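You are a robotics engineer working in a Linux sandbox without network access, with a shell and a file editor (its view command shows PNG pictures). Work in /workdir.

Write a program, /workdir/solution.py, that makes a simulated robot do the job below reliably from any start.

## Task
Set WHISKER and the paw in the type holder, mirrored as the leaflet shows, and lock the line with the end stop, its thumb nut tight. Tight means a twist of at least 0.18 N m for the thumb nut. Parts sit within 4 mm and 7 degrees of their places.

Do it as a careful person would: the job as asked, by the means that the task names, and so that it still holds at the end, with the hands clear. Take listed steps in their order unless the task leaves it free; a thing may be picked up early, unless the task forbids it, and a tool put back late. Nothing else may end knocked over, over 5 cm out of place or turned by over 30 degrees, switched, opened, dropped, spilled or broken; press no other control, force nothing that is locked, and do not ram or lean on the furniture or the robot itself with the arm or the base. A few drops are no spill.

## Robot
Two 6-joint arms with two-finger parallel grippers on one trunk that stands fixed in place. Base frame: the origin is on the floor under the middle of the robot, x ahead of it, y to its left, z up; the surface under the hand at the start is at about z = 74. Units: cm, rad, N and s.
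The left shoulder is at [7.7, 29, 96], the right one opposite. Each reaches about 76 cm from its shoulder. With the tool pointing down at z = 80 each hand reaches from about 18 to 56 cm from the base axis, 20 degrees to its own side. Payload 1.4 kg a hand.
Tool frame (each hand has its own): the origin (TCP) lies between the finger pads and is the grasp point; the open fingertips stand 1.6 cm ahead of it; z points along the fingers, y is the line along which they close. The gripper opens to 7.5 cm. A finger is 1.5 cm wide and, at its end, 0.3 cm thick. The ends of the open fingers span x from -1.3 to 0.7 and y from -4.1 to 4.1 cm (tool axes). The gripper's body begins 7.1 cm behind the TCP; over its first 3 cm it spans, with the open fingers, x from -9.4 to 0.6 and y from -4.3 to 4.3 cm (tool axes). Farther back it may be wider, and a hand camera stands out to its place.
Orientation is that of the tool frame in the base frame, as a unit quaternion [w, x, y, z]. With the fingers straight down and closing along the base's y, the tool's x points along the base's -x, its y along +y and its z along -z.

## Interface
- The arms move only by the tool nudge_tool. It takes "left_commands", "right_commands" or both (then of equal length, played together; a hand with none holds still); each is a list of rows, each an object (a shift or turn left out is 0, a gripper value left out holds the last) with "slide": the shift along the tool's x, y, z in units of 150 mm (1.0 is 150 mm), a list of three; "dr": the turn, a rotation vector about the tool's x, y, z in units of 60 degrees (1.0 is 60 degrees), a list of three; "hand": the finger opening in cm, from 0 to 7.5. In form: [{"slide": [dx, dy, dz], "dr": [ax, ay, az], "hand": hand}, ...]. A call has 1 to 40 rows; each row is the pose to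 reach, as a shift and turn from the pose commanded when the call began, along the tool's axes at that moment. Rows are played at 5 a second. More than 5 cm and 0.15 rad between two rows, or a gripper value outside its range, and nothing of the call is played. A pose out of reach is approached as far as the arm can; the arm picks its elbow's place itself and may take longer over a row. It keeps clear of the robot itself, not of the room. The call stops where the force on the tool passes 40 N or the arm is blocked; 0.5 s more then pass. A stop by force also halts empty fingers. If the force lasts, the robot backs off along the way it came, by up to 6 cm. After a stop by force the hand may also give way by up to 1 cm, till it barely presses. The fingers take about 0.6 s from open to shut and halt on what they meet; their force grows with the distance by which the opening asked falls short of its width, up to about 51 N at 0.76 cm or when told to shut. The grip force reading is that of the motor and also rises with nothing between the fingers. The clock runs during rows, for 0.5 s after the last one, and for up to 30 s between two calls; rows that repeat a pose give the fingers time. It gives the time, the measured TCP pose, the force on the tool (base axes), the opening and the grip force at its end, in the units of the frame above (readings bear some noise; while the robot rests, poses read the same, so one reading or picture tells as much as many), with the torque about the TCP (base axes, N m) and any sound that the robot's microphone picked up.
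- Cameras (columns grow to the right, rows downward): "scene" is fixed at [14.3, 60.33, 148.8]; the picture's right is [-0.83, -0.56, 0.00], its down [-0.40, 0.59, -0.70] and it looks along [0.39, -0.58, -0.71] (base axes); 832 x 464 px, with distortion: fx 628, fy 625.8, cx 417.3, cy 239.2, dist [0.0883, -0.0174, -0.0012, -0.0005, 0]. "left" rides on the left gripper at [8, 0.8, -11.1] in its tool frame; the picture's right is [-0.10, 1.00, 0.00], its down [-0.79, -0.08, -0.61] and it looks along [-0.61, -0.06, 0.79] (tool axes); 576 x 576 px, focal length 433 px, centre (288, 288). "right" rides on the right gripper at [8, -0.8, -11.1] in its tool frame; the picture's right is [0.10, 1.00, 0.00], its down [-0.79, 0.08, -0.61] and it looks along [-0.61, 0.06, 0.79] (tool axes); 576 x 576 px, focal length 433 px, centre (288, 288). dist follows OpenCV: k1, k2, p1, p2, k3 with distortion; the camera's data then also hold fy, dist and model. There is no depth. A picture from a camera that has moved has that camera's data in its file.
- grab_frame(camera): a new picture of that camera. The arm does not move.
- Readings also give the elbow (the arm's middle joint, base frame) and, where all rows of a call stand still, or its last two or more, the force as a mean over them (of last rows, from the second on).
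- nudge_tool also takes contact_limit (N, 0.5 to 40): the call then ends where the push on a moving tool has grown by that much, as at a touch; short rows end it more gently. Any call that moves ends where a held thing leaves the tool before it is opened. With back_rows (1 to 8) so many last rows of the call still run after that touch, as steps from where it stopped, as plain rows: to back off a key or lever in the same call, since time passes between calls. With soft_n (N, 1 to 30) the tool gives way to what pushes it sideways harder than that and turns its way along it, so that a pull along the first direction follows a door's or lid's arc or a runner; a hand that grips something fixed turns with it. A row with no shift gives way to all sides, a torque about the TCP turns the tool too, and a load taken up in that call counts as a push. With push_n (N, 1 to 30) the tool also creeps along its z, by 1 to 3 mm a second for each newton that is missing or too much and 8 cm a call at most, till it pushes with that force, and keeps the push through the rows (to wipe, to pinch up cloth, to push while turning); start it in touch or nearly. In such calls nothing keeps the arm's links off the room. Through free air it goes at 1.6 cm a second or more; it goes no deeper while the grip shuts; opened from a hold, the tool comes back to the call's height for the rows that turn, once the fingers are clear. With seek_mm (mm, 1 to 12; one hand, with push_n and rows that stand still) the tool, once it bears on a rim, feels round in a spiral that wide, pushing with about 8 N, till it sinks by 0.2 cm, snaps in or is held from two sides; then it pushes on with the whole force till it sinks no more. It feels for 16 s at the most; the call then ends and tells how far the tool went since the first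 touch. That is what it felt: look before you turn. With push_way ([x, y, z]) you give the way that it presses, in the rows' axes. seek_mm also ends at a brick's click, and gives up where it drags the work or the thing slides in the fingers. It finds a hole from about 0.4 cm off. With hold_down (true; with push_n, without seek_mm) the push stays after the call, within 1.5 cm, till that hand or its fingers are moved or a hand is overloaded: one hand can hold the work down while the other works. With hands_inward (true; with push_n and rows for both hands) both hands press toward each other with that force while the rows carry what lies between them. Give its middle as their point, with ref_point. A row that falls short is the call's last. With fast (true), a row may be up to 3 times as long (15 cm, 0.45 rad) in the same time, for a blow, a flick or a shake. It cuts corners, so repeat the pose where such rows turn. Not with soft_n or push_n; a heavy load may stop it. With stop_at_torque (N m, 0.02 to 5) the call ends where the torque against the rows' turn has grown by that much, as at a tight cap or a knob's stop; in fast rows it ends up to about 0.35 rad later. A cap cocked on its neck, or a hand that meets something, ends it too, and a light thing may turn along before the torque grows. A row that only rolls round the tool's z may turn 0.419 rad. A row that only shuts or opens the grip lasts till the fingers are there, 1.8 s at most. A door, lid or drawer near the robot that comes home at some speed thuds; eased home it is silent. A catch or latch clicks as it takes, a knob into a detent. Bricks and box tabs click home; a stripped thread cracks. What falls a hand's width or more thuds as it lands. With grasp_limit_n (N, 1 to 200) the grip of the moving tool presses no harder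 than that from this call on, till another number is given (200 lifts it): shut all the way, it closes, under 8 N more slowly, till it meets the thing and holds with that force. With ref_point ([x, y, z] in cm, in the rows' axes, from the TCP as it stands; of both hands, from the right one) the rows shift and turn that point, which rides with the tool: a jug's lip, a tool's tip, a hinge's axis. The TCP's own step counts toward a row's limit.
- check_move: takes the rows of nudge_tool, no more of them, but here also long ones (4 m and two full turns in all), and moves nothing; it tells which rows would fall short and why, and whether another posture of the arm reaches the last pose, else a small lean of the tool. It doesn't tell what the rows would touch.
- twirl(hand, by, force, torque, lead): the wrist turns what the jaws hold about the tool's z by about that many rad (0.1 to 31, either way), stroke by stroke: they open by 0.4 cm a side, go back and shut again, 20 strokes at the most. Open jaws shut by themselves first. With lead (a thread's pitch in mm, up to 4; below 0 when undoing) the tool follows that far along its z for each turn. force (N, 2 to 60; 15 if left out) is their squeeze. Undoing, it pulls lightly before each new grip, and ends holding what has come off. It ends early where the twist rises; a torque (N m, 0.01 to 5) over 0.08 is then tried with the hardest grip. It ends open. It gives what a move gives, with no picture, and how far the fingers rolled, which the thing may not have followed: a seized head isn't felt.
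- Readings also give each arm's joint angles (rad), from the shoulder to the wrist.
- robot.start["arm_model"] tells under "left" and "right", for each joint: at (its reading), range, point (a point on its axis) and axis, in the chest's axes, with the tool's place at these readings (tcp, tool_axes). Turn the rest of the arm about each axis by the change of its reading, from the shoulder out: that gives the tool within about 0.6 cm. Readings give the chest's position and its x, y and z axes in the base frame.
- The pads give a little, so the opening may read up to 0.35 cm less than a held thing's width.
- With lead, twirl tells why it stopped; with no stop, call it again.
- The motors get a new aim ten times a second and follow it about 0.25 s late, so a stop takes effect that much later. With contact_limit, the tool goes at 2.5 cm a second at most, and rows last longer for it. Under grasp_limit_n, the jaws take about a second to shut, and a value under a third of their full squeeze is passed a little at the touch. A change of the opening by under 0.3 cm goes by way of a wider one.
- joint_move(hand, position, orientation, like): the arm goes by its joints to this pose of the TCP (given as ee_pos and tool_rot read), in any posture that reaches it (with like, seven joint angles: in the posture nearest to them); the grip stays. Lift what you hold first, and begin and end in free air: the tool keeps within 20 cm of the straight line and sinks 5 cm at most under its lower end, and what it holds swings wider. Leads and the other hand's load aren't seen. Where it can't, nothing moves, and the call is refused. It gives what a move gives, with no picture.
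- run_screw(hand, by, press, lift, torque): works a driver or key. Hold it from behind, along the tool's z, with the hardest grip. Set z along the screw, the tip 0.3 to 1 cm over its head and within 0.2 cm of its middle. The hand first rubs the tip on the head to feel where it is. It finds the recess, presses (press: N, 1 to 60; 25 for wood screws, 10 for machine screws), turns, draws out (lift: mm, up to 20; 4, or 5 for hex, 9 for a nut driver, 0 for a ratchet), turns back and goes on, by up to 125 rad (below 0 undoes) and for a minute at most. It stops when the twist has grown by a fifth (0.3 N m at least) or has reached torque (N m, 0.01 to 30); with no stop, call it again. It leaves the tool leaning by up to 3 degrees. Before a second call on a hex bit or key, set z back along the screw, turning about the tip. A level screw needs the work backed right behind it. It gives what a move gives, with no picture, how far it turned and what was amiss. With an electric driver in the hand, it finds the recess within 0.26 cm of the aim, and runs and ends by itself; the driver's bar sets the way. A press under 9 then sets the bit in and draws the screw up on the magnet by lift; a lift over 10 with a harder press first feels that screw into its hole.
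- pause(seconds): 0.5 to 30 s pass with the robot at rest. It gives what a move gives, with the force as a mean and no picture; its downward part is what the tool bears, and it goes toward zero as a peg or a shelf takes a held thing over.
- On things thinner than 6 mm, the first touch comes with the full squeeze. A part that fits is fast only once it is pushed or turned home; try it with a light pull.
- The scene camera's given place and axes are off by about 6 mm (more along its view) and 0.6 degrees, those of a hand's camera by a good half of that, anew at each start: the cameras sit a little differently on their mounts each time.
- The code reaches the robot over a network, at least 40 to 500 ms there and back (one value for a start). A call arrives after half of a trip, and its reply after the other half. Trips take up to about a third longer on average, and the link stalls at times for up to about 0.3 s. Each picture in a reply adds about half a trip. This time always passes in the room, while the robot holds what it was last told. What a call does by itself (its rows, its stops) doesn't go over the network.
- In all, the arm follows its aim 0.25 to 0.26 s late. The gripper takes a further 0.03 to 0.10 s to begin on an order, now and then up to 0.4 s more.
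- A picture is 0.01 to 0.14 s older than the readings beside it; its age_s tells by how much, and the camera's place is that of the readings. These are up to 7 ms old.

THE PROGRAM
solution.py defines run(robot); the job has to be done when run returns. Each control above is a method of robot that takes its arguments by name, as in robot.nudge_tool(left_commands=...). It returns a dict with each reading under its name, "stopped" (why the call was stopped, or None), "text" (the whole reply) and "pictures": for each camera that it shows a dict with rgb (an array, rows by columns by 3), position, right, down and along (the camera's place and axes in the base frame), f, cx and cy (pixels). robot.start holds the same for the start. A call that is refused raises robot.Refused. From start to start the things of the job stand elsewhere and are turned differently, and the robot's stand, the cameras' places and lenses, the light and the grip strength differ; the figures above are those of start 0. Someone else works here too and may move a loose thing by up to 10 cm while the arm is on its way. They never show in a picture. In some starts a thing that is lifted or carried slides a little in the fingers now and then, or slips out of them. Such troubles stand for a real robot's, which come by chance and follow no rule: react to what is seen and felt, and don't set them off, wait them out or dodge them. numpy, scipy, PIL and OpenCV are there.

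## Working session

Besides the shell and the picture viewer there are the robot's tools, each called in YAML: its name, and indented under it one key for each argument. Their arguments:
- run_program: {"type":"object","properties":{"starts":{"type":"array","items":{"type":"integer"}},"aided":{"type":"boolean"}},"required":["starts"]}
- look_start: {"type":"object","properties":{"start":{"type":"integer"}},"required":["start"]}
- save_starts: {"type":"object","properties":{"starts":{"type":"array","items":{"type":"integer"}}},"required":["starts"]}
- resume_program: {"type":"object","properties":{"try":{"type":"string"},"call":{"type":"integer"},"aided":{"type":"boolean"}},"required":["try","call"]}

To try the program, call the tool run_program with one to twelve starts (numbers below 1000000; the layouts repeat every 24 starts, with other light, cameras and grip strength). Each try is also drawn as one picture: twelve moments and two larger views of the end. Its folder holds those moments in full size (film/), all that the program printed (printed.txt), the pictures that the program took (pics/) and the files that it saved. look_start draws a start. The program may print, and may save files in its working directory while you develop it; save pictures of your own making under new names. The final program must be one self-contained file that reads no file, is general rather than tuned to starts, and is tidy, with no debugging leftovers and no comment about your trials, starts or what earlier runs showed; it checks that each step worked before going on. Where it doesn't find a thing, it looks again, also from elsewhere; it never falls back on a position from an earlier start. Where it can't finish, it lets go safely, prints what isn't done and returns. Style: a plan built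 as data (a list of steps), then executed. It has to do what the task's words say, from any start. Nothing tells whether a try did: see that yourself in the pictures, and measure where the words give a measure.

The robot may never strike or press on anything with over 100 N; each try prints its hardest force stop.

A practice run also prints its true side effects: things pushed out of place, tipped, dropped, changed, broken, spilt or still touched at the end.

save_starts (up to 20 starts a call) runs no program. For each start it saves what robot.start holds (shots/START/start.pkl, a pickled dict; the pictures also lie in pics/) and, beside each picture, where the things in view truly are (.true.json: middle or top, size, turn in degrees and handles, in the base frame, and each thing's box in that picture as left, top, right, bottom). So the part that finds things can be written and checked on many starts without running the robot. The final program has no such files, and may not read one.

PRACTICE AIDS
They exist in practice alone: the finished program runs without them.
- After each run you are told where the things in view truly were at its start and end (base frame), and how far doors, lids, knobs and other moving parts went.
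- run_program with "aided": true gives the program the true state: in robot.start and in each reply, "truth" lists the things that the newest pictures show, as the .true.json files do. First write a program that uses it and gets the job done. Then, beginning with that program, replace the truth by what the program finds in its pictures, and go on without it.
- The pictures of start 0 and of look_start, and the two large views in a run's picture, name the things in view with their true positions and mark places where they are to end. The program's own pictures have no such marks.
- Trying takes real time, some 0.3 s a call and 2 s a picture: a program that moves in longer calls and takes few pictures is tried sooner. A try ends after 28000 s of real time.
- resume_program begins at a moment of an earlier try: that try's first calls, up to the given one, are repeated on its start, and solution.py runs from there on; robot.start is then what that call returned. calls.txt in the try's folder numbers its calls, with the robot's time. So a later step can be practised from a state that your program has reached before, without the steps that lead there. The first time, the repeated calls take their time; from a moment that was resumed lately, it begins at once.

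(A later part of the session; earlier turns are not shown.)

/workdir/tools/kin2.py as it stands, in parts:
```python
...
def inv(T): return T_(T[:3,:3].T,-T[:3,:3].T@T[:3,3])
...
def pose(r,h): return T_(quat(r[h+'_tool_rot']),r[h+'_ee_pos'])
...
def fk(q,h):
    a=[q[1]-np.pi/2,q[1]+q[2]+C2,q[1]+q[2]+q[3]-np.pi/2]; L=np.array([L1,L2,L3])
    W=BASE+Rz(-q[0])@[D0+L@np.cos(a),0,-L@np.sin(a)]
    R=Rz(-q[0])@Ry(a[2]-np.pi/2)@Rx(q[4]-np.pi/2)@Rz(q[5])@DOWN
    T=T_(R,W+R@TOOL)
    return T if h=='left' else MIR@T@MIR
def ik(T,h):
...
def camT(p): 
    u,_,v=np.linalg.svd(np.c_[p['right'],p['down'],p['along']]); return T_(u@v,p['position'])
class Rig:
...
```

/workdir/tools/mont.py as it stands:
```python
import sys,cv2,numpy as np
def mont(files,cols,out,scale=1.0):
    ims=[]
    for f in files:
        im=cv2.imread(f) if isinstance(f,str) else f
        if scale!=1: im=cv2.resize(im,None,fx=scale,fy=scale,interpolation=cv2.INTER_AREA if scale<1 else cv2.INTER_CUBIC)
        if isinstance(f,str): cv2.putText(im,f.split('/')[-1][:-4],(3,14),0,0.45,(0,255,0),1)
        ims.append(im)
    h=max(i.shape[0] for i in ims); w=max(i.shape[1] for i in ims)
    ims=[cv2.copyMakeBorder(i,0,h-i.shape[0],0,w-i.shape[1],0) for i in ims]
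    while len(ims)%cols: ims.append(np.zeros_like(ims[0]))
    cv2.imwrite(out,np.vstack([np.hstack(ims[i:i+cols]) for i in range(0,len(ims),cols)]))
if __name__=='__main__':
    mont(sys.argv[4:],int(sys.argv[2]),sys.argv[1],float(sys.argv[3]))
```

View /workdir/view/a.png

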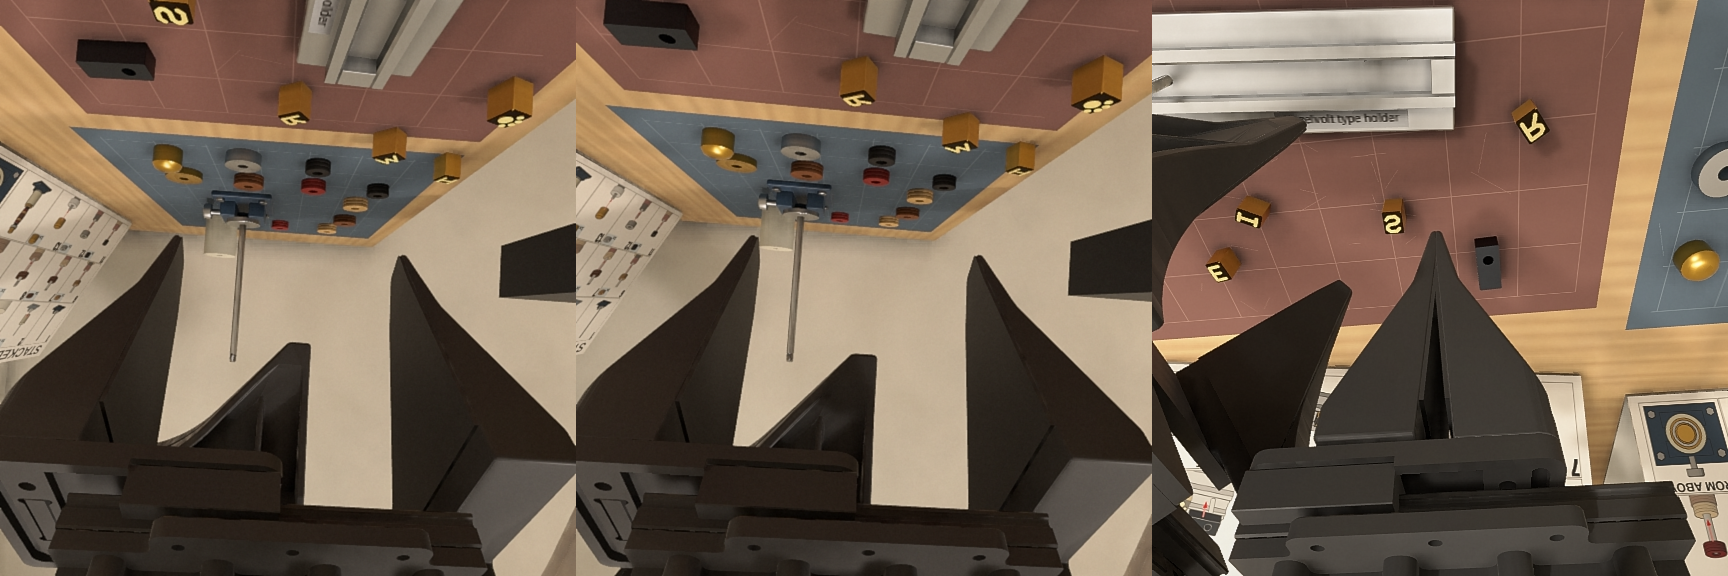

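```bash
cd /workdir; cat > /tmp/a.py <<'E'
import sys,json; sys.path.insert(0,'tools')
from kin2 import *
from scipy.optimize import least_squares
np.set_printoptions(precision=2,suppress=True,linewidth=220)
d=pickle.load(open('runs/007_start21/data.pkl','rb'))
X={}
for h in ('left','right'):
    Ms=[inv(pose(s['r'],h))@camT(s['pic']) for k in (3,10,19) for s in pickle.load(open(f'runs/006_start{k}/data.pkl','rb'))['shots'] if s['cam']==h]
    print(h,np.mean([M[:3,3] for M in Ms],0),np.std([M[:3,3] for M in Ms],0)); 
s=d['shots'][2]; X=inv(pose(s['r'],'left'))@camT(s['pic'])
def ray(u,v): return X[:3,:3]@[(u-288)/433.3,(v-288)/433.3,1]
def onplane(u,v,y): r=ray(u,v); return X[:3,3]+r*(y-X[1,3])/r[1]
top=lambda x,y:(x/2,y/2+200); bot=lambda x,y:(x/2,(y-752)/2+200)
def tri(a,b,sg):
    f=lambda p:np.concatenate([(lambda Y:Y[:2]/Y[2]*433.3+288-uv)(inv(X)@np.r_[p+[0,sg*w/2,0],1]) for uv,w in((top(*a),7.5),(bot(*b),1.8))])
    o=least_squares(f,np.zeros(3)); return o.x,o.fun
for n,a,b,sg in [('tip in',(349,85),(514,823),-1),('tip out',(335,84),(501,822),-1),('pad top',(178,424),(441,1158),-1),('kink out',(260,186),(455,925),-1),('kink in',(365,135),(525,880),-1),('base near',(140,487),(420,1225),-1),
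  ('R tip in',(796,45),(625,812),1),('R tip out',(809,43),(638,811),1),('R pad top',(972,374),(692,1142),1),('R kink out',(888,135),(688,910),1),('R wide',(1130,318),(872,1105),1)]:
    print(n,*tri(a,b,sg))
for uv in [(349,85),(365,135),(367,230),(360,595),(178,424),(285,598)]: print(uv,onplane(*top(*uv),-3.75))
for uv in [(796,45),(792,95),(803,200),(845,455),(972,374)]: print(uv,onplane(*top(*uv),3.75))
# side view
for k,pts in ((0,[(290,343),(309,345),(304,505),(190,440),(245,385)]),(1,[(278,354),(299,356),(296,505),(178,447)])):
    s=d['shots'][k]; M=inv(pose(s['r'],'left'))@camT(s['pic'])
    for u,v in pts:
        r=M[:3,:3]@[(u-288)/433.3,(v-288)/433.3,1]; print(k,M[:3,3]+r*(0-M[1,3])/r[1])
E
python3 /tmp/a.py
```

```text
left [  8.03   0.8  -11.13] [0.04 0.1  0.05]
right [  8.04  -0.76 -11.02] [0.04 0.09 0.08]
tip in [ 0.59 -0.17  1.5 ] [ 0.01  0.09 -0.01 -0.09]
tip out [ 0.68 -0.38  1.42] [ 0.01  0.12 -0.01 -0.11]
pad top [ 0.72 -0.53 -5.48] [-0.02 -0.31  0.02  0.31]
kink out [ 0.72 -0.84 -1.39] [ 0.05  0.66 -0.05 -0.65]
kink in [-0.44 -0.12  1.37] [ 0.13  1.57 -0.13 -1.55]
base near [ 0.7  -0.65 -6.23] [ 0.04  0.65 -0.04 -0.63]
R tip in [ 0.58 -0.09  1.55] [ 0.    0.03 -0.   -0.03]
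R tip out [0.58 0.13 1.57] [ 0.02  0.27 -0.02 -0.28]
R pad top [ 0.64  0.3  -5.42] [-0.03 -0.45  0.03  0.46]
R kink out [ 0.47  0.69 -1.09] [ 0.14  1.72 -0.14 -1.75]
R wide [ 0.18  2.41 -4.57] [ 0.29  4.43 -0.3  -4.51]
(349, 85) [ 0.87 -3.75  1.03]
(365, 135) [-0.17 -3.75  1.07]
(367, 230) [-1.26 -3.75 -0.17]
(360, 595) [-4.42 -3.75 -4.8 ]
(178, 424) [ 1.49 -3.75 -6.09]
(285, 598) [-1.88 -3.75 -6.1 ]
(796, 45) [0.36 3.75 1.94]
(792, 95) [-0.7   3.75  2.  ]
(803, 200) [-2.04  3.75  0.66]
(845, 455) [-4.13  3.75 -3.12]
(972, 374) [ 1.29  3.75 -5.94]
0 [-0.04  0.    0.49]
0 [0.94 0.   0.47]
0 [ 1.43  0.   -7.71]
0 [-4.66  0.   -4.86]
0 [-2.14  0.   -1.85]
1 [0.01 0.   0.65]
1 [0.96 0.   0.64]
1 [ 1.43  0.   -6.02]
1 [-3.99  0.   -3.75]
```

```bash
cd /workdir; mkdir -p src; cat > src/a_base.py <<'E'
"""Set a line of brass type in the type holder and lock it with the end stop and the thumb nut.

Units: cm, rad, N and s. Poses are 4 x 4 matrices. The frame of a thing lies in the middle of its
underside; in the holder and in a type, x points to the closed end and y to the top of the letters.
"""
import itertools
from dataclasses import dataclass

import cv2
import numpy as np
from scipy import ndimage
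from scipy.optimize import least_squares
from scipy.spatial import ConvexHull
from scipy.spatial.transform import Rotation

TABLE = 74.0
DEG = np.pi / 180
HANDS = ("left", "right")


# ---------------------------------------------------------------------------------- geometry

def turn(x=0.0, y=0.0, z=0.0):
    """The pose that is turned by this rotation vector."""
    pose = np.eye(4)
    pose[:3, :3] = Rotation.from_rotvec([x, y, z]).as_matrix()
    return pose


def shift(x=0.0, y=0.0, z=0.0):
    pose = np.eye(4)
    pose[:3, 3] = x, y, z
    return pose


def inverse(pose):
    out = np.eye(4)
    out[:3, :3] = pose[:3, :3].T
    out[:3, 3] = -pose[:3, :3].T @ pose[:3, 3]
    return out


def carry(pose, points):
    return np.asarray(points, float) @ pose[:3, :3].T + pose[:3, 3]


def from_vector(v):
    return shift(*v[:3]) @ turn(*v[3:])


def to_vector(pose):
    return np.r_[pose[:3, 3], Rotation.from_matrix(pose[:3, :3]).as_rotvec()]


def flat(x, y, yaw, z=TABLE):
    return shift(x, y, z) @ turn(z=yaw)


def yaw_of(pose):
    return np.arctan2(pose[1, 0] - pose[0, 1], pose[0, 0] + pose[1, 1])


def lean_of(pose):
    return np.arccos(np.clip(pose[2, 2], -1, 1))


def levelled(pose, z=TABLE):
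    return flat(pose[0, 3], pose[1, 3], yaw_of(pose), z)


def apart(a, b):
    """The level distance between two poses."""
    return np.hypot(*(a[:2, 3] - b[:2, 3]))


def wrap(angle):
    return (angle + np.pi) % (2 * np.pi) - np.pi


def box(xs, ys, zs):
    return np.array(list(itertools.product(xs, ys, zs)), float)


def ring(radius, z, sides=16, x=0.0, y=0.0):
    a = np.arange(sides) * 2 * np.pi / sides
    return np.c_[x + radius * np.cos(a), y + radius * np.sin(a), np.full(sides, z)]


class Shape:
    """A union of convex solids with closed outlines drawn on top, held as points along its edges."""

    def __init__(self, solids, outlines=(), spacing=0.12):
        self.planes, self.corners = [], np.vstack(solids)
        edges = []
        for points in solids:
            hull = ConvexHull(points)
            self.planes.append(np.unique(hull.equations.round(6), axis=0))
            normals = hull.equations[:, :3]
            for i, (face, others) in enumerate(zip(hull.simplices, hull.neighbors)):
                for k, j in enumerate(others):
                    if j > i and normals[i] @ normals[j] < 0.9999:
                        edges.append((*points[np.delete(face, k)], normals[i], normals[j], False))
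        up = np.array([0.0, 0.0, 1.0])
        for line in outlines:
            edges += [(a, b, up, up, True) for a, b in zip(line, np.roll(line, -1, axis=0))]
        samples = []
        for a, b, n1, n2, drawn in edges:
            length = np.linalg.norm(b - a)
            count = max(1, round(length / spacing))
            samples += [(a + (b - a) * (k + 0.5) / count, (b - a) / length, n1, n2, drawn) for k in range(count)]
        self.points, self.tangents, self.n1, self.n2, self.drawn = map(np.array, zip(*samples))
        self.sharp = self.drawn | (np.sum(self.n1 * self.n2, 1) < 0.82)
        self.middle = (self.corners.min(0) + self.corners.max(0)) / 2

    def hides(self, points, eye):
        """Which of the points this shape hides from the eye (all in its own frame)."""
        hidden = np.zeros(len(points), bool)
        for planes in self.planes:
            start = points @ planes[:, :3].T + planes[:, 3] + 0.015
            rate = (eye - points) @ planes[:, :3].T
            t = -start / np.where(np.abs(rate) < 1e-9, 1e-9, rate)
            enter = np.where(rate < 0, t, 0).max(1)
            leave = np.where(rate >= 0, t, 1).min(1)
            hidden |= np.maximum(enter, 0) < leave
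        return hidden

    def seen_from(self, eye):
        """The indices of the edge points that show as an edge from there."""
        front1 = np.sum(self.n1 * (eye - self.points), 1) > 0
        front2 = np.sum(self.n2 * (eye - self.points), 1) > 0
        index = np.flatnonzero(np.where(self.sharp, front1 | front2, front1 ^ front2))
        return index[~self.hides(self.points[index], eye)]

E
cat > tools/dev.py <<'E'
import sys,pickle,json,glob,time
sys.path.insert(0,'/workdir/tools')
import numpy as np, cv2
from mont import mont
np.set_printoptions(precision=2,suppress=True,linewidth=220)
def load_src(*names):
    g={}
    for n in names: exec(compile(open(f'/workdir/src/{n}.py').read(),n,'exec'),g)
    return g
E
cat > src/c_view.py <<'E'

# ---------------------------------------------------------------------------------- pictures

@dataclass
class Fit:
    """Where a thing was found, and the share of its edges that the picture bears out."""
    pose: np.ndarray
    support: float
    shown: float


class View:
    """An undistorted picture, the pose of its camera and the mask of what the own hand hides."""

    def __init__(self, picture, pose=None):
        rgb = picture["rgb"]
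        self.matrix = np.array([[picture["f"], 0, picture["cx"] - 0.5],
                                [0, picture.get("fy", picture["f"]), picture["cy"] - 0.5], [0, 0, 1]])
        if picture.get("dist") is not None:
            rgb = cv2.undistort(rgb, self.matrix, np.asarray(picture["dist"], float))
        self.rgb = rgb.astype(np.float32)
        self.tone = cv2.GaussianBlur(np.log(self.rgb + 20), (0, 0), 0.6)
        self.pose = self.given_pose(picture) if pose is None else pose
        self.free = np.ones(rgb.shape[:2], np.uint8)

    @staticmethod
    def given_pose(picture):
        pose = shift(*picture["position"])
        u, _, v = np.linalg.svd(np.c_[picture["right"], picture["down"], picture["along"]])
        pose[:3, :3] = u @ v
        return pose

    def pixels(self, points):
        p = carry(inverse(self.pose), points) @ self.matrix.T
        return p[..., :2] / np.maximum(p[..., 2:], 1e-3)

    def cover(self, points, margin=3):
        """Mask the convex solid with these corners."""
        outline = [cv2.convexHull(np.round(self.pixels(points)).astype(np.int32))]
        cv2.fillPoly(self.free, outline, 0)
        cv2.polylines(self.free, outline, True, 0, 2 * margin)

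    @staticmethod
    def sample(image, pixels, mode=cv2.INTER_LINEAR):
        pixels = pixels.astype(np.float32)
        out = cv2.remap(image, pixels.reshape(len(pixels), -1, 2), None, mode)
        return out.reshape(pixels.shape[:-1] + image.shape[2:])

    def shows(self, pixels):
        return self.sample(self.free, pixels, cv2.INTER_NEAREST) > 0

    def plan(self, pose, xs, ys):
        """The colours on a grid in the x-y plane of the pose, and where they are valid."""
        x, y = np.meshgrid(xs, ys)
        pixels = self.pixels(carry(pose, np.dstack([x, y, np.zeros_like(x)])))
        return self.sample(self.rgb, pixels), self.shows(pixels)

    def edge_profiles(self, shape, pose, reach, others):
        """For the visible edge points: the picture's contrast at half pixels across each edge, and how
        far the point goes across it with a small shift and turn of the shape about its middle."""
        index = shape.seen_from(carry(inverse(pose), self.pose[:3, 3]))
        possible = len(index)
        points = carry(pose, shape.points[index])
        clear = self.shows(self.pixels(points)) if possible else np.zeros(0, bool)
        for other, place in others:
            back = inverse(place)
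            clear &= ~other.hides(carry(back, points), carry(back, self.pose[:3, 3]))
        index, points = index[clear], points[clear]
        if len(index) < 12:
            return None
        pixels = self.pixels(points)
        along = self.pixels(points + 0.01 * shape.tangents[index] @ pose[:3, :3].T) - pixels
        along /= np.linalg.norm(along, axis=1, keepdims=True) + 1e-9
        across = along[:, ::-1] * [1, -1]
        slope = np.stack([np.sum((self.pixels(points + 0.01 * axis) - pixels) * across, 1) * 100
                          for axis in pose[:3, :3].T], 1)
        jacobian = np.c_[slope, np.cross(shape.points[index] - shape.middle, slope)]
        steps = np.arange(-2 * reach - 1, 2 * reach + 2) / 2
        line = pixels[:, None] + steps[:, None] * across[:, None]
        tone = sum(self.sample(self.tone, line + k * along[:, None]) for k in (-1.0, 0.0, 1.0)) / 3
        contrast = np.linalg.norm(tone[:, 2:] - tone[:, :-2], axis=2)
        valid = self.shows(line)
        contrast[~(valid[:, 2:] & valid[:, :-2])] = 0
        return contrast, jacobian, len(index) / possible

    def fit(self, shape, pose, spread, others=(), reach=8):
        """Lay the shape's edges on those of the picture. spread: how unsure the first guess is, as
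        shifts along and turns about the shape's axes."""
        spread = np.asarray(spread, float)
        start = pose

        def moved(vector):
            return start @ shift(*shape.middle) @ from_vector(vector) @ shift(*-shape.middle)

        vector = np.zeros(6)
        if reach > 2:
            found = self.edge_profiles(shape, pose, reach, others)
            if found is None:
                return Fit(pose, 0.0, 0.0)
            vector = self.search(*found[:2], spread, reach)
        for _ in range(3):
            found = self.edge_profiles(shape, moved(vector), 3, others)
            if found is None:
                return Fit(pose, 0.0, 0.0)
            contrast, jacobian, shown = found
            peaks, weights = self.peaks(contrast)
            change, rows = np.zeros(6), np.arange(len(peaks))
            for scale in (1.2, 0.9, 0.7, 0.6):
                misses = peaks - (jacobian @ change)[:, None]
                likely = weights / (1 + (misses / scale) ** 2) ** 2
                best = likely.argmax(1)
                weighted = jacobian.T * likely[rows, best]
                change = np.linalg.solve(weighted @ jacobian + np.diag(spread ** -2),
                                         weighted @ peaks[rows, best] - vector / spread ** 2)
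            vector = vector + change
        hits = (np.abs(misses[rows, best]) < 0.9) * weights[rows, best]
        return Fit(moved(vector), float(hits.mean()), shown)

    @staticmethod
    def search(contrast, jacobian, spread, reach):
        """A narrowing random search for the small move that puts the most contrast under the edges."""
        rng = np.random.default_rng(0)
        keep = rng.permutation(len(contrast))[:400]
        contrast, jacobian = contrast[keep], jacobian[keep]
        strength = contrast / (contrast + 0.08)
        strength -= ndimage.gaussian_filter1d(strength, 8, axis=1, mode="nearest")
        rows = np.arange(len(keep))
        mean, cov = np.zeros(6), np.diag(spread ** 2)
        for blur in (3.0, 2.5, 2.0, 1.5, 1.0, 0.7):
            table = np.pad(ndimage.gaussian_filter1d(strength, blur, axis=1), ((0, 0), (1, 1)))
            tries = rng.multivariate_normal(mean, cov, 1500)
            columns = np.clip(np.rint(2 * (tries @ jacobian.T + reach)).astype(int) + 1, 0, table.shape[1] - 1)
            score = table[rows, columns].mean(1) - 0.001 * np.sum((tries / spread) ** 2, 1)
            best = tries[np.argsort(-score)[:40]]
            mean, cov = best[:10].mean(0), 1.3 * np.cov(best.T) + np.diag((0.02 * spread) ** 2)
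        return mean

    @staticmethod
    def peaks(contrast):
        """The offsets in pixels and the weights of the contrast's maxima; elsewhere the weight is 0."""
        a, b, c = contrast[:, :-2], contrast[:, 1:-1], contrast[:, 2:]
        top = (b > a) & (b >= c) & (a > 0) & (c > 0)
        fine = np.where(top, 0.5 * (a - c) / np.minimum(a - 2 * b + c, -1e-9), 0)
        offsets = (np.arange(b.shape[1]) - (b.shape[1] - 1) / 2 + fine) / 2
        return offsets, top * b ** 2 / (b ** 2 + 0.04 ** 2)

E
cat > tools/hfit.py <<'E'
from dev import *
globals().update(load_src('a_base','c_view'))
def holder(hp=1.2,b=1.72,hr=2.2,a2=1.1,a=0.93,c=0.15,xs=-7.53,xb=8.27,he=2.1,L=9.7,W=3.4,rs=0.3,hs=4.0,cs=0.1):
    rail=np.array([(x,y,z) for x in(-L,L) for y,z in [(a,hp),(b,hp),(b,hr),(a2,hr),(a,hr-c)]])
    return Shape([box((-L,L),(-W,W),(0,hp)),rail,rail*[1,-1,1],box((xb,L),(-a,a),(hp,he)),np.vstack([ring(rs,hp,12,xs),ring(rs,hs-cs,12,xs),ring(rs-cs,hs,12,xs)])],spacing=0.3)
FINGER=np.array([(0.6,0,1.6),(0.6,0.25,1.6),(-0.45,0,1.6),(-0.45,0.25,1.6),(0.65,0.8,-1.3),(-2.6,0,-1.3),(-2.6,0.8,-1.3)])
FINGER2=np.array([(0.65,0,-1.3),(0.65,0.8,-1.3),(-2.6,0,-1.3),(-2.6,0.8,-1.3),(0.7,2.8,-4.8),(0.7,3,-7),(0.7,0,-7),(-6,0,-6),(-6,3,-6)])
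def tool_pose(r,h):
    q=r[h+'_tool_rot']; T=shift(*r[h+'_ee_pos']); T[:3,:3]=Rotation.from_quat([q[1],q[2],q[3],q[0]]).as_matrix(); return T
def mkview(s):
    v=View(s['pic']); T=tool_pose(s['r'],s['cam']); w=s['r'][s['cam']+'_grip_width']/2
    for sg in(1,-1):
        for F in(FINGER,FINGER2): v.cover(carry(T,(F+[0,w,0])*[1,sg,1]),14)
    v.cover(carry(T,box((-9,0.9),(-8,8),(-9,-6.2))),8)
    return v
def draw(v,shape,pose,im=None,k=1,col=(0,255,0)):
    if im is None:
        im=np.clip(v.rgb[:,:,::-1]*(0.6+0.4*v.free[:,:,None]),0,255).astype(np.uint8); im=cv2.resize(im,None,fx=k,fy=k,interpolation=cv2.INTER_CUBIC)
    i=shape.seen_from(carry(inverse(pose),v.pose[:3,3]))
    for u,w in (v.pixels(carry(pose,shape.points[i]))+0.5)*k-0.5:
        if 0<=u<im.shape[1]-1 and 0<=w<im.shape[0]-1: im[int(round(w)),int(round(u))]=col
    return im
def find_holder(v,shape):
    res=0.4; xs=np.arange(15,85,res); ys=np.arange(-40,60,res)
    rgb,ok=v.plan(shift(z=75.6),xs,ys); s=rgb.sum(2)+30
    chroma=np.maximum((rgb[...,0]-rgb[...,2])/s,np.abs(rgb[...,0]-rgb[...,1])/s*1.3)
    grey=np.clip((0.1-chroma)/0.03,-1,1); grey=np.minimum(grey,(s-200)/50); grey=(np.clip(grey,-1,1)*ok).astype(np.float32)
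    g=np.arange(-32,33)*res; X,Y=np.meshgrid(g,g); best=(-9,)
    for yaw in np.arange(0,180,3)*DEG:
        u=np.abs(X*np.cos(yaw)+Y*np.sin(yaw))-9.7; w=np.abs(-X*np.sin(yaw)+Y*np.cos(yaw))-3.4; d=np.maximum(u,w)
        ins=d<0; out=(d>0.3)&(d<1.8)
        r=cv2.filter2D(grey,-1,(ins/ins.sum()-out/out.sum()).astype(np.float32),borderType=cv2.BORDER_CONSTANT)
        _,m,_,(i,j)=cv2.minMaxLoc(r)
        if m>best[0]: best=(m,xs[i],ys[j],yaw)
    fits=[]
    for dy in(0,np.pi):
        f=v.fit(shape,flat(best[1],best[2],best[3]+dy),[0.6,0.5,0.6,0.05,0.05,0.03],reach=14)
        f=v.fit(shape,f.pose,[0.2,0.15,0.3,0.02,0.02,0.01],reach=5); fits.append(f)
    return best[0],sorted(fits,key=lambda f:-f.support)
if __name__=='__main__':
    H=holder(); out=[]; ims=[]
    for k in (3,10,19):
        for s in pickle.load(open(f'runs/006_start{k}/data.pkl','rb'))['shots']:
            if s['tag']!='holder': continue
            v=mkview(s); t0=time.time(); m,(f,f2)=find_holder(v,H)
            t=[t for t in s['truth'] if t['name']=='type holder'][0]; Tt=flat(*t['centre'][:2],t['yaw']*DEG)
            e=to_vector(inverse(Tt)@f.pose)
            print(k,s['cam'],'%.2f sup %.2f %.2f shown %.2f'%(m,f.support,f2.support,f.shown),e[:3],e[3:]/DEG,'%.1fs'%(time.time()-t0))
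            out.append((k,s,f.pose,f.support,Tt)); ims.append(draw(v,H,f.pose)[:400])
    pickle.dump(out,open('/tmp/hfit.pkl','wb'))
    mont(ims[::5][:9],3,'view/a.png')
E
python3 tools/hfit.py
```

```text
3 left 1.52 sup 0.85 0.81 shown 0.83 [-0.55 -0.   -0.51] [-0.23  0.06 -1.13] 0.3s
3 left 1.61 sup 0.83 0.80 shown 0.89 [-0.06  0.02 -0.69] [ 1.26 -1.08 -1.97] 0.3s
3 left 1.51 sup 0.86 0.83 shown 0.89 [-0.04 -0.46 -0.2 ] [-0.99 -1.18 -1.89] 0.3s
3 left 1.64 sup 0.82 0.77 shown 0.84 [ 0.11  0.28 -0.51] [-0.45  0.54 -0.64] 0.3s
3 left 1.67 sup 0.82 0.81 shown 0.94 [-0.29 -0.51 -0.38] [-0.38 -2.01 -1.87] 0.3s
3 left 1.34 sup 0.83 0.82 shown 0.79 [ 0.13  0.13 -0.12] [ 0.16  0.46 -1.09] 0.3s
3 left 1.66 sup 0.80 0.75 shown 0.97 [ 0.02  0.05 -0.78] [ 1.96 -0.93 -2.58] 0.3s
3 left 1.39 sup 0.83 0.76 shown 0.69 [ 0.49 -0.31 -0.46] [-1.74 -0.37 -2.39] 0.3s
3 left 1.50 sup 0.85 0.78 shown 0.75 [ 0.37 -0.27 -0.52] [ 0.82 -1.32 -1.31] 0.3s
3 left 1.60 sup 0.88 0.83 shown 0.92 [ 0.12 -0.06 -0.24] [-0.67  0.79 -1.28] 0.3s
3 left 1.24 sup 0.84 0.84 shown 0.65 [-0.1  -0.33 -0.23] [ -0.66   1.62 177.98] 0.3s
3 left 1.67 sup 0.77 0.72 shown 0.92 [ 0.53  0.21 -0.53] [ 1.53 -0.84 -2.49] 0.3s
3 right 1.71 sup 0.86 0.83 shown 1.00 [ 0.01  0.06 -0.51] [-0.41 -0.87  2.36] 0.3s
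3 right 1.22 sup 0.69 0.65 shown 0.58 [-0.32 -0.78 -0.91] [-3.   -1.57  3.3 ] 0.3s
3 right 1.47 sup 0.81 0.76 shown 0.84 [ 1.06  0.71 -0.88] [ 1.98 -1.93  1.88] 0.3s
3 right 1.58 sup 0.83 0.78 shown 0.79 [ 0.32 -0.86 -0.76] [-4.04  0.73  1.49] 0.3s
3 right 1.46 sup 0.74 0.68 shown 0.76 [-0.41 -0.42 -0.4 ] [-1.32 -0.41  1.85] 0.3s
3 right 1.62 sup 0.80 0.78 shown 0.93 [ 0.56  0.65 -0.71] [ 1.85 -1.87  2.14] 0.3s
10 left 1.78 sup 0.75 0.73 shown 1.00 [-1.13 -2.18  0.44] [-5.64  0.4  -0.71] 0.3s
10 left 1.28 sup 0.85 0.78 shown 0.70 [ 0.32 -0.68 -0.68] [-4.9  -0.62 -1.18] 0.3s
10 left 1.59 sup 0.86 0.82 shown 0.90 [-1.36 -0.79 -0.84] [-4.65  1.04 -2.27] 0.3s
10 left 1.29 sup 0.82 0.77 shown 0.77 [-0.98 -0.83 -0.7 ] [-3.77  0.81 -2.03] 0.3s
10 left 1.55 sup 0.87 0.81 shown 0.97 [-0.13 -1.14 -0.98] [-5.48 -1.66 -0.68] 0.3s
10 left 1.39 sup 0.79 0.71 shown 0.86 [-0.2  -1.53 -0.23] [-6.23 -0.24 -1.77] 0.3s
10 left 1.75 sup 0.83 0.78 shown 0.99 [-1.   -1.21 -1.14] [-2.49  1.68 -1.96] 0.3s
10 left 1.42 sup 0.87 0.80 shown 0.70 [ 0.23 -0.75 -0.56] [-5.19 -0.52 -1.49] 0.3s
10 left 1.32 sup 0.87 0.85 shown 0.65 [-0.2  -0.75 -1.12] [ -1.49   7.71 177.88] 0.3s
10 left 1.93 sup 0.88 0.85 shown 1.00 [-0.62 -1.49 -0.87] [-5.   -1.56 -1.44] 0.3s
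10 left 1.63 sup 0.87 0.84 shown 0.98 [-1.23 -1.41 -1.14] [-5.96  0.67 -2.51] 0.3s
10 left 1.46 sup 0.86 0.82 shown 0.90 [-0.82 -0.77 -0.65] [-5.08  0.48 -2.18] 0.3s
10 right 1.70 sup 0.65 0.62 shown 0.92 [ 1.   -0.71  0.74] [-2.82 -0.55  2.7 ] 0.3s
10 right 1.35 sup 0.65 0.63 shown 0.65 [ 0.95 -0.34  0.67] [   0.53   -3.93 -176.89] 0.3s
10 right 1.63 sup 0.64 0.64 shown 0.77 [ 1.38 -0.51  0.13] [  -0.43   -6.52 -176.93] 0.3s
10 right 1.65 sup 0.73 0.72 shown 0.87 [ 1.12 -0.76  0.23] [-4.96 -1.65  3.13] 0.3s
10 right 1.75 sup 0.65 0.63 shown 0.98 [ 1.07 -0.45  0.6 ] [-2.62 -0.25  2.3 ] 0.3s
19 left 1.78 sup 0.68 0.64 shown 1.00 [ 1.16 -0.58 -1.04] [ 1.52 -2.69 -0.82] 0.3s
19 left 1.33 sup 0.81 0.81 shown 0.76 [ 0.26 -0.16 -0.94] [ 1.98 -1.23 -1.79] 0.3s
19 left 1.61 sup 0.81 0.77 shown 0.97 [ 0.86 -0.13 -1.06] [ 1.73 -2.42 -1.12] 0.3s
19 left 1.69 sup 0.70 0.62 shown 1.00 [ 0.86 -0.12 -1.47] [ 1.79 -1.19 -1.91] 0.3s
19 left 1.16 sup 0.65 0.64 shown 0.69 [ 0.17 -0.63 -0.79] [ 1.69 -1.84 -1.98] 0.2s
19 left 1.46 sup 0.69 0.67 shown 0.88 [ 0.48 -0.1  -1.  ] [ 2.15 -1.03 -1.93] 0.3s
19 left 1.39 sup 0.82 0.81 shown 0.78 [ 0.21 -0.28 -1.18] [ 0.66 -1.14 -1.76] 0.3s
19 left 1.51 sup 0.78 0.73 shown 0.98 [ 1.17 -0.26 -1.38] [ 0.61 -1.23 -1.35] 0.3s
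19 left 1.46 sup 0.65 0.63 shown 0.95 [ 0.62 -0.14 -1.13] [ 1.87 -1.48 -2.33] 0.3s
19 left 1.56 sup 0.76 0.73 shown 0.81 [ 0.59  0.27 -1.24] [ 1.99 -1.   -1.85] 0.3s
19 left 1.11 sup 0.78 0.72 shown 0.63 [ 1.3   0.1  -1.14] [ 1.05 -1.87 -1.71] 0.3s
19 left 1.34 sup 0.81 0.78 shown 0.78 [ 0.05  0.04 -1.01] [ 2.81 -1.29 -1.76] 0.3s
19 right 1.67 sup 0.70 0.70 shown 0.95 [ 0.84 -0.81  0.28] [-1.81 -3.25  0.42] 0.3s
19 right 1.57 sup 0.72 0.70 shown 0.85 [ 0.88 -1.13 -0.08] [-3.78 -2.03  0.06] 0.3s
19 right 1.73 sup 0.79 0.77 shown 1.00 [ 1.67 -0.2   0.33] [-1.19 -2.1   0.47] 0.3s
19 right 1.71 sup 0.75 0.74 shown 1.00 [ 1.39 -0.67  0.52] [-1.4  -2.67 -0.41] 0.3s
19 right 1.49 sup 0.80 0.78 shown 1.00 [ 1.09 -0.37  0.57] [-1.77 -2.27 -0.08] 0.3s
19 right 1.51 sup 0.68 0.68 shown 0.88 [ 0.52 -0.55 -0.12] [ -2.38   4.18 179.66] 0.3s
```

View /workdir/view/a.png

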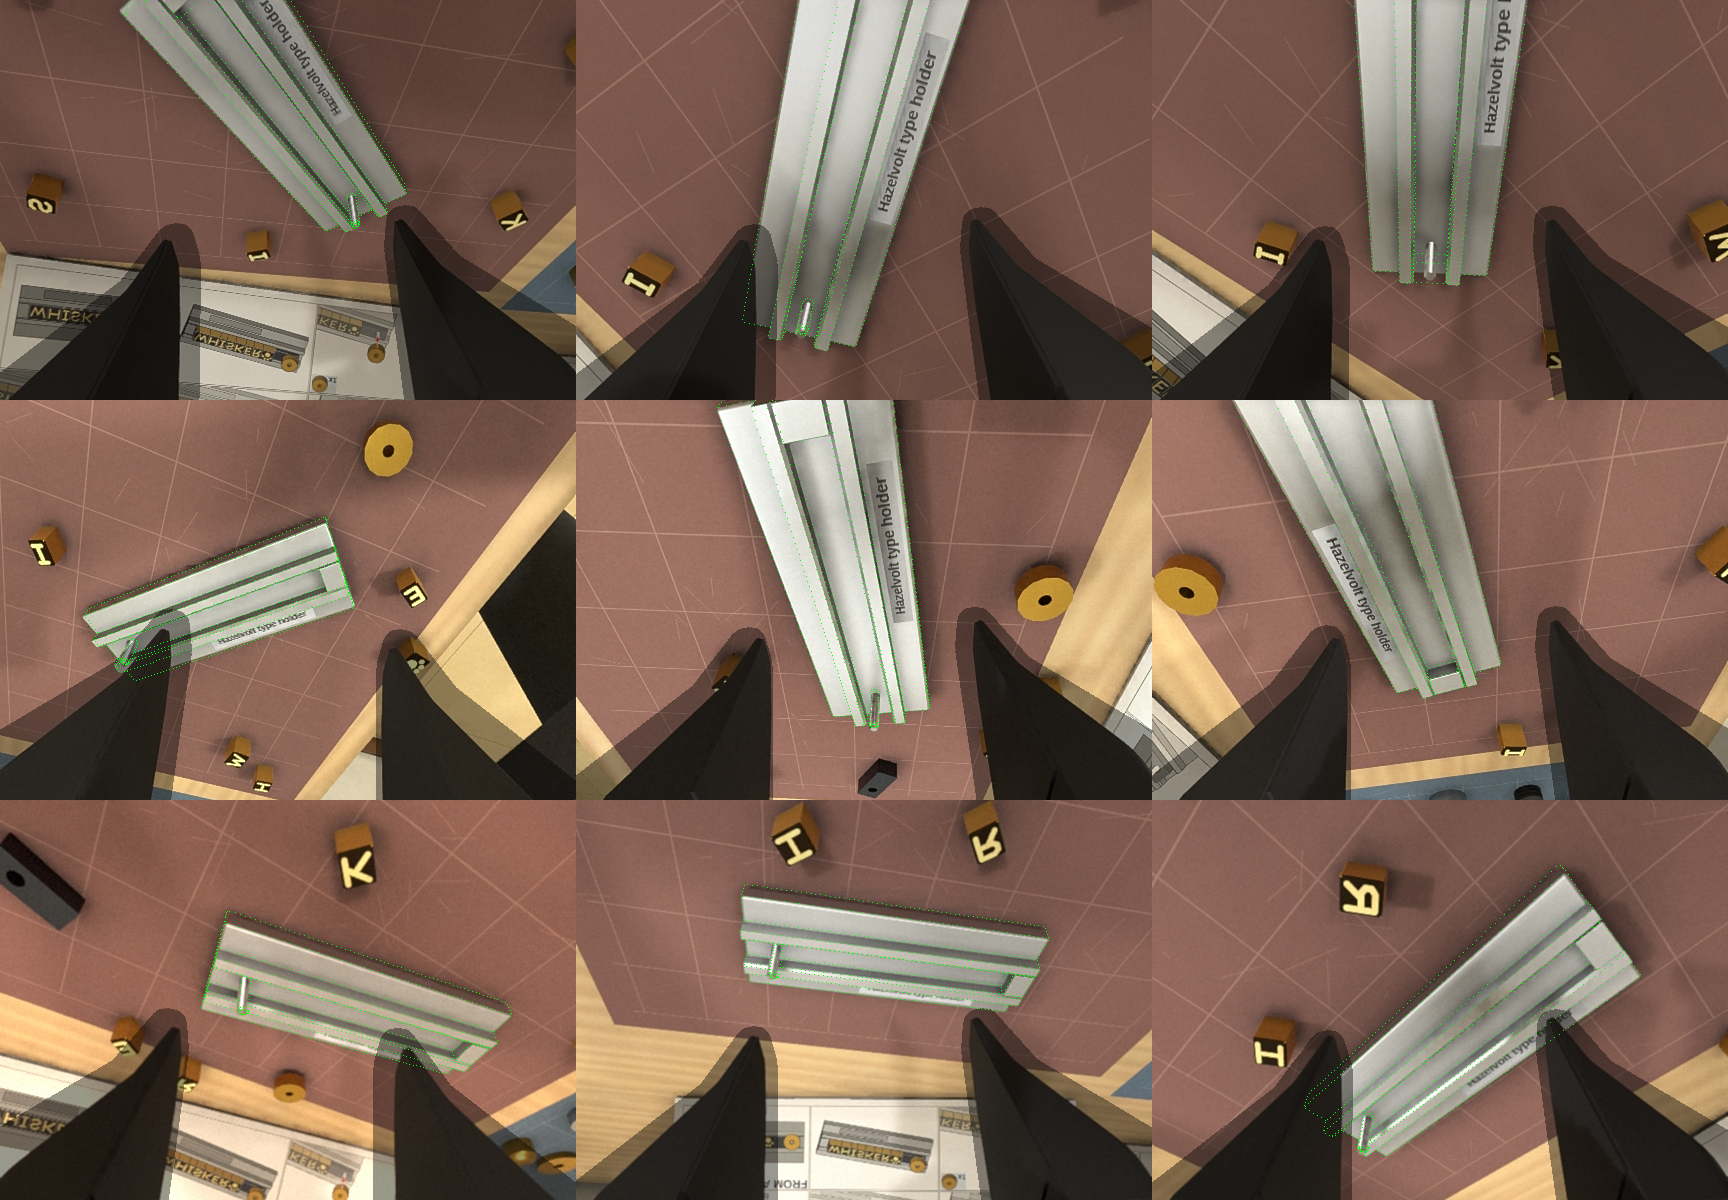

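```bash
cd /workdir; cat > tools/hfit2.py <<'E'
from hfit import *
from scipy.sparse import lil_matrix
P=dict(hp=1.2,b=1.72,hr=2.2,a2=1.1,a=0.93,c=0.15,xs=-7.53,xb=8.27,he=2.1,L=9.7,W=3.4,rs=0.3,hs=4.0,cs=0.1)
data=[d for d in pickle.load(open('/tmp/hfit.pkl','rb')) if abs(wrap(yaw_of(d[2])-yaw_of(d[4])))<1]
views=[mkview(d[1]) for d in data]; poses=[d[2] for d in data]
free=['hp','b','hr','a2','a','c','xs','xb','he','W','rs','hs','cs']
def disp(P,name,pts):
    # how the surface points move with a parameter: move each point with its nearest edge's ends
    A=holder(**P); B=holder(**{**P,name:P[name]+0.01})
    from scipy.spatial import cKDTree
    if len(A.points)==len(B.points):
        d,i=cKDTree(B.points).query(A.points); D=(B.points[i]-A.points)/0.01
    else:
        d,i=cKDTree(B.points).query(A.points); D=(B.points[i]-A.points); D-=np.sum(D*A.tangents,1)[:,None]*A.tangents; D/=0.01
    D[np.linalg.norm(D,axis=1)>2]=0
    return D
for it in range(6):
    H=holder(**P); D=np.stack([disp(P,n,None) for n in free],2)
    N=np.eye(len(free))*1; g=np.zeros(len(free)); sup=[]
    for k,v in enumerate(views):
        f=v.fit(H,poses[k],[0.2,0.2,0.3,0.03,0.03,0.02],reach=0); poses[k]=f.pose; sup.append(f.support)
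        idx=H.seen_from(carry(inverse(f.pose),v.pose[:3,3])); idx=idx[v.shows(v.pixels(carry(f.pose,H.points[idx])))]
        c,J,_=v.edge_profiles(H,f.pose,3,()); pk,w=v.peaks(c); lk=w/(1+(pk/0.8)**2)**2; b=lk.argmax(1); r=np.arange(len(b)); w=lk[r,b]; e=pk[r,b]
        Jp=np.einsum('ni,nik->nk',J[:,:3],D[idx]); A=(J.T*w)@J+1e-6*np.eye(6); B=(J.T*w)@Jp
        N+=(Jp.T*w)@Jp-B.T@np.linalg.solve(A,B); g+=(Jp.T*w)@e-B.T@np.linalg.solve(A,(J.T*w)@e)
    d=np.linalg.solve(N,g)*1.5
    for n,x in zip(free,d): P[n]=round(P[n]+x,4)
    print(np.mean(sup).round(3),{k:round(float(x),3) for k,x in P.items()})
pickle.dump([(d[0],d[1],p,d[4]) for d,p in zip(data,poses)],open('/tmp/hfit2.pkl','wb'))
xs=np.arange(-10.5,10.5,0.02); ys=np.arange(4,-4,-0.02); out=[]
for z in(P['hp'],P['hr']):
    acc=[]
    for v,p in zip(views,poses):
        rgb,ok=v.plan(p@shift(z=z),xs,ys); rgb[~ok]=np.nan; acc.append(rgb.astype(np.float16))
    out.append(np.nanmean(np.array(acc,np.float32),0))
cv2.imwrite('view/a.png',np.nan_to_num(np.vstack(out))[:,:,::-1])
E
python3 tools/hfit2.py 2>&1 | grep -v Warn
```

```text
[ WARN:0@8.114] global loadsave.cpp:1063 imwrite_ Unsupported depth image for selected encoder is fallbacked to CV_8U.
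0.787 {'hp': 1.179, 'b': 1.724, 'hr': 2.159, 'a2': 1.095, 'a': 0.94, 'c': 0.159, 'xs': -7.55, 'xb': 8.283, 'he': 2.113, 'L': 9.7, 'W': 3.403, 'rs': 0.298, 'hs': 3.947, 'cs': 0.095}
0.796 {'hp': 1.16, 'b': 1.725, 'hr': 2.135, 'a2': 1.097, 'a': 0.944, 'c': 0.172, 'xs': -7.566, 'xb': 8.287, 'he': 2.104, 'L': 9.7, 'W': 3.404, 'rs': 0.295, 'hs': 3.912, 'cs': 0.089}
0.801 {'hp': 1.145, 'b': 1.725, 'hr': 2.119, 'a2': 1.097, 'a': 0.948, 'c': 0.181, 'xs': -7.578, 'xb': 8.291, 'he': 2.09, 'L': 9.7, 'W': 3.405, 'rs': 0.294, 'hs': 3.89, 'cs': 0.083}
0.805 {'hp': 1.136, 'b': 1.725, 'hr': 2.109, 'a2': 1.097, 'a': 0.95, 'c': 0.188, 'xs': -7.588, 'xb': 8.293, 'he': 2.08, 'L': 9.7, 'W': 3.405, 'rs': 0.293, 'hs': 3.878, 'cs': 0.079}
0.808 {'hp': 1.131, 'b': 1.724, 'hr': 2.1, 'a2': 1.097, 'a': 0.952, 'c': 0.194, 'xs': -7.598, 'xb': 8.295, 'he': 2.072, 'L': 9.7, 'W': 3.404, 'rs': 0.293, 'hs': 3.871, 'cs': 0.076}
0.811 {'hp': 1.125, 'b': 1.724, 'hr': 2.094, 'a2': 1.097, 'a': 0.953, 'c': 0.198, 'xs': -7.606, 'xb': 8.296, 'he': 2.065, 'L': 9.7, 'W': 3.402, 'rs': 0.293, 'hs': 3.87, 'cs': 0.073}
```

View /workdir/view/a.png

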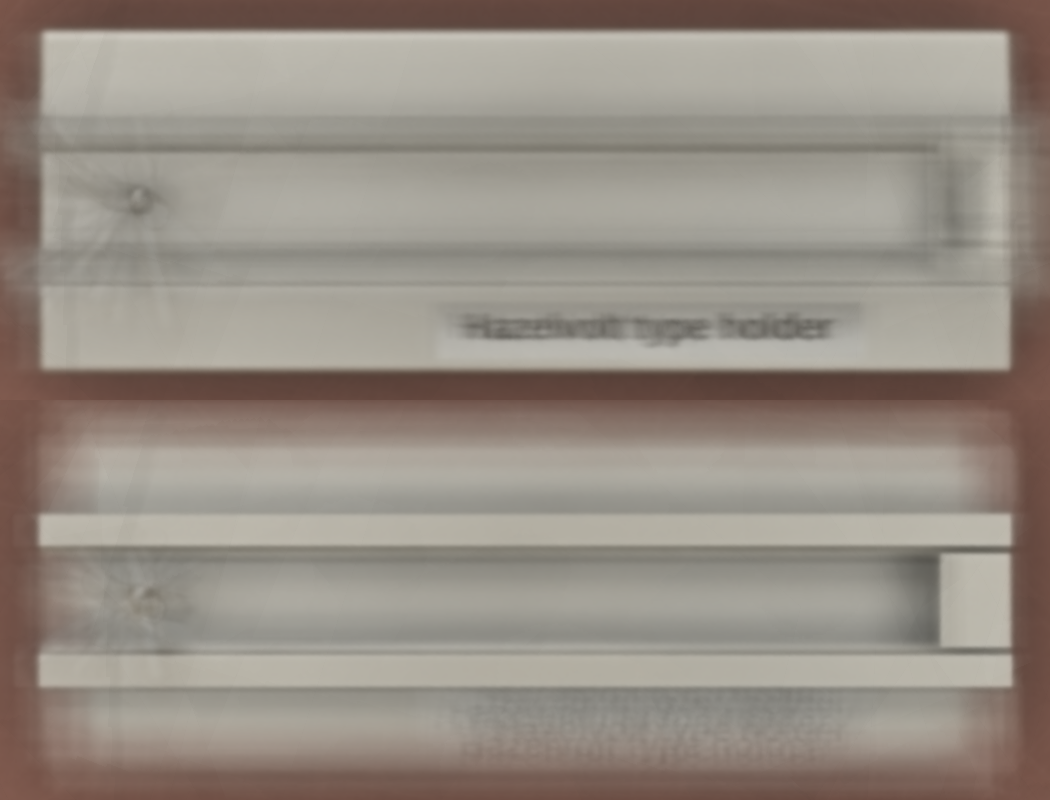

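```bash
cd /workdir; python3 - <<'E'
import re
s=open('tools/hfit.py').read()
s=s.replace("cs=0.1):","cs=0.1,z0=0.0,Lp=9.7):").replace("box((-L,L),(-W,W),(0,hp))","box((-Lp,Lp),(-W,W),(z0,hp))")
open('tools/hfit.py','w').write(s)
s=open('tools/hfit2.py').read()
s=s.replace("P=dict(hp=1.2,b=1.72,hr=2.2,a2=1.1,a=0.93,c=0.15,xs=-7.53,xb=8.27,he=2.1,L=9.7,W=3.4,rs=0.3,hs=4.0,cs=0.1)","P=dict(hp=1.2,b=1.724,hr=2.2,a2=1.1,a=0.95,c=0.2,xs=-7.62,xb=8.3,he=2.17,L=9.7,W=3.4,rs=0.295,hs=3.98,cs=0.07,z0=0.08,Lp=9.68)")
s=s.replace("free=['hp','b','hr',","free=['hp','b','z0','Lp',").replace("range(6)","range(14)").replace("    print(np.mean","    if it%4==1: print(np.mean")
open('tools/hfit2.py','w').write(s)
E
python3 tools/hfit2.py 2>&1 | grep -v -i Warn
cat > tools/calib0.py <<'E'
from hfit import *
import kin2
D=pickle.load(open('/tmp/hfit2.pkl','rb'))
def grav(q):
    a=[q[1]-np.pi/2,q[1]+q[2]-1.811,q[1]+q[2]+q[3]-np.pi/2]; c=np.cos(a)
    t3=0.12*c[2]; t2=t3+0.55*c[1]; t1=t2+0.8*c[0]
    return np.array([0,t1,t2,t3,0,0])
for k in(3,10,19):
  for h in('left','right'):
    S=[d for d in D if d[0]==k and d[1]['cam']==h]
    if len(S)<8: continue
    qs=[kin2.ik(tool_pose(s['r'],h),h) for _,s,_,_ in S]
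    X0=inverse(tool_pose(S[0][1]['r'],h))@View.given_pose(S[0][1]['pic'])
    Xs=[inverse(tool_pose(s['r'],h))@View.given_pose(s['pic']) for _,s,_,_ in S]; X0=from_vector(np.mean([to_vector(x) for x in Xs],0))
    Ts=[View.given_pose(s['pic'])@inverse(X0) for _,s,_,_ in S]; qs=[kin2.ik(T,h) for T in Ts]
    obs=[inverse(View.given_pose(s['pic']))@p for _,s,p,_ in S]; Ht=S[0][3]
    for name,mask in [('tool',[1]*6+[0]*9),('tool+joints',[1]*12+[0]*3),('tool+joints+sag',[1]*15),('joints+sag',[0.15]*6+[1]*9)]:
        sig=np.r_[[0.6]*3,[0.06]*3,[0.03]*6,[0.03]*3]*np.array(mask)+1e-6
        def f(x):
            r=[]
            for q,o in zip(qs,obs):
                g=grav(q); g[1:4]*=x[12:15]
                C=kin2.fk(q+x[6:12]+g,h)@from_vector(x[:6])@X0
                e=to_vector(inverse(Ht@flat(*x[15:18],z=0))@C@o); r+=list(e/np.r_[[0.1]*3,[0.006]*3])
            return np.r_[r,x[:15]/sig,x[15:18]/[0.05,0.05,0.008]]
        o=least_squares(f,np.zeros(18),x_scale=np.r_[sig,.1,.1,.01],loss='soft_l1'); e=o.fun[:-18].reshape(-1,6)*np.r_[[1]*3,[0.006/DEG]*3]
        print(k,h,name.ljust(16),'rms',np.sqrt((e**2).mean(0)),o.x[:3],o.x[3:6]/DEG,o.x[6:12]/DEG,o.x[12:15]/DEG)
E
python3 tools/calib0.py
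```

```text
0.819 {'hp': 1.238, 'b': 1.721, 'hr': 2.2, 'a2': 1.095, 'a': 0.952, 'c': 0.198, 'xs': -7.617, 'xb': 8.287, 'he': 2.165, 'L': 9.7, 'W': 3.395, 'rs': 0.291, 'hs': 4.003, 'cs': 0.062, 'z0': 0.121, 'Lp': 9.659}
0.824 {'hp': 1.246, 'b': 1.721, 'hr': 2.2, 'a2': 1.095, 'a': 0.955, 'c': 0.247, 'xs': -7.637, 'xb': 8.285, 'he': 2.164, 'L': 9.7, 'W': 3.394, 'rs': 0.292, 'hs': 4.045, 'cs': 0.058, 'z0': 0.164, 'Lp': 9.649}
0.828 {'hp': 1.253, 'b': 1.72, 'hr': 2.2, 'a2': 1.096, 'a': 0.958, 'c': 0.269, 'xs': -7.646, 'xb': 8.287, 'he': 2.168, 'L': 9.7, 'W': 3.396, 'rs': 0.293, 'hs': 4.09, 'cs': 0.068, 'z0': 0.262, 'Lp': 9.648}
0.852 {'hp': 1.278, 'b': 1.715, 'hr': 2.2, 'a2': 1.093, 'a': 0.953, 'c': 0.264, 'xs': -7.648, 'xb': 8.293, 'he': 2.176, 'L': 9.7, 'W': 3.383, 'rs': 0.293, 'hs': 4.104, 'cs': 0.081, 'z0': 0.382, 'Lp': 9.645}
3 left tool             rms [2.26 1.22 1.16 0.92 0.72 0.55] [-0.05 -0.06 -0.21] [-0.73 -0.4  -2.  ] [ 0. -0. -0. -0. -0.  0.] [-0. -0.  0.]
3 left tool+joints      rms [2.16 0.83 1.02 0.37 0.4  0.54] [-0.12  0.03 -0.29] [-0.44  0.07 -1.6 ] [ 0.25 -1.1   2.05 -2.01  0.28  0.35] [ 0.  0. -0.]
3 left tool+joints+sag  rms [2.16 0.83 1.01 0.37 0.4  0.54] [-0.12  0.03 -0.29] [-0.45  0.08 -1.61] [ 0.25 -1.26  1.84 -2.04  0.28  0.35] [ 0.13  0.45 -0.18]
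3 left joints+sag       rms [2.28 0.94 1.02 0.36 0.42 0.54] [-0.1   0.11 -0.05] [-0.45  0.04 -0.33] [ 0.24 -1.38  1.51 -1.62  0.28  1.57] [0.09 0.57 0.29]
10 left tool             rms [3.54 3.15 3.66 4.74 0.43 0.63] [ 0.34 -0.13 -0.81] [-0.06  0.91 -1.01] [-0.  0.  0.  0. -0.  0.] [0. 0. 0.]
10 left tool+joints      rms [2.67 1.59 2.86 0.57 0.27 0.55] [ 0.36 -0.1  -1.84] [ 0.01  0.68 -0.52] [-1.52  3.54 -3.56  4.   -2.21  0.19] [-0. -0.  0.]
10 left tool+joints+sag  rms [2.53 1.41 1.56 0.6  0.28 0.55] [ 0.35 -0.1  -1.75] [ 0.05  0.65 -0.67] [-1.54  6.59 -3.52  4.19 -2.18  0.23] [-2.8  -0.7   0.23]
10 left joints+sag       rms [2.4  1.59 1.44 0.65 0.29 0.55] [ 0.33 -0.03 -1.29] [0.05 0.66 0.02] [-1.51  6.45 -4.02  4.83 -2.17  0.68] [-3.02 -0.44  0.89]
19 left tool             rms [1.74 1.32 1.33 1.87 1.52 0.37] [ 0.51  0.02 -1.  ] [ 0.76 -1.49 -2.07] [ 0. -0. -0. -0. -0.  0.] [-0. -0. -0.]
19 left tool+joints      rms [1.91 1.4  1.02 0.38 0.41 0.33] [ 0.39 -0.11 -0.24] [-0.09 -0.09 -1.31] [ 0.01 -1.13  0.39 -1.66 -0.13  0.39] [ 0.  0. -0.]
19 left tool+joints+sag  rms [2.19 1.54 0.81 0.46 0.39 0.33] [ 0.42 -0.15  0.  ] [-0.2  -0.05 -1.57] [ 0.32 -4.91  2.04 -2.25 -0.17  0.47] [ 1.95  0.8  -0.34]
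19 left joints+sag       rms [2.32 1.41 0.79 0.46 0.38 0.33] [ 0.36 -0.01 -0.01] [-0.17  0.   -0.08] [ 0.32 -4.76  1.91 -2.28 -0.16  1.91] [ 1.87  0.94 -0.21]
```

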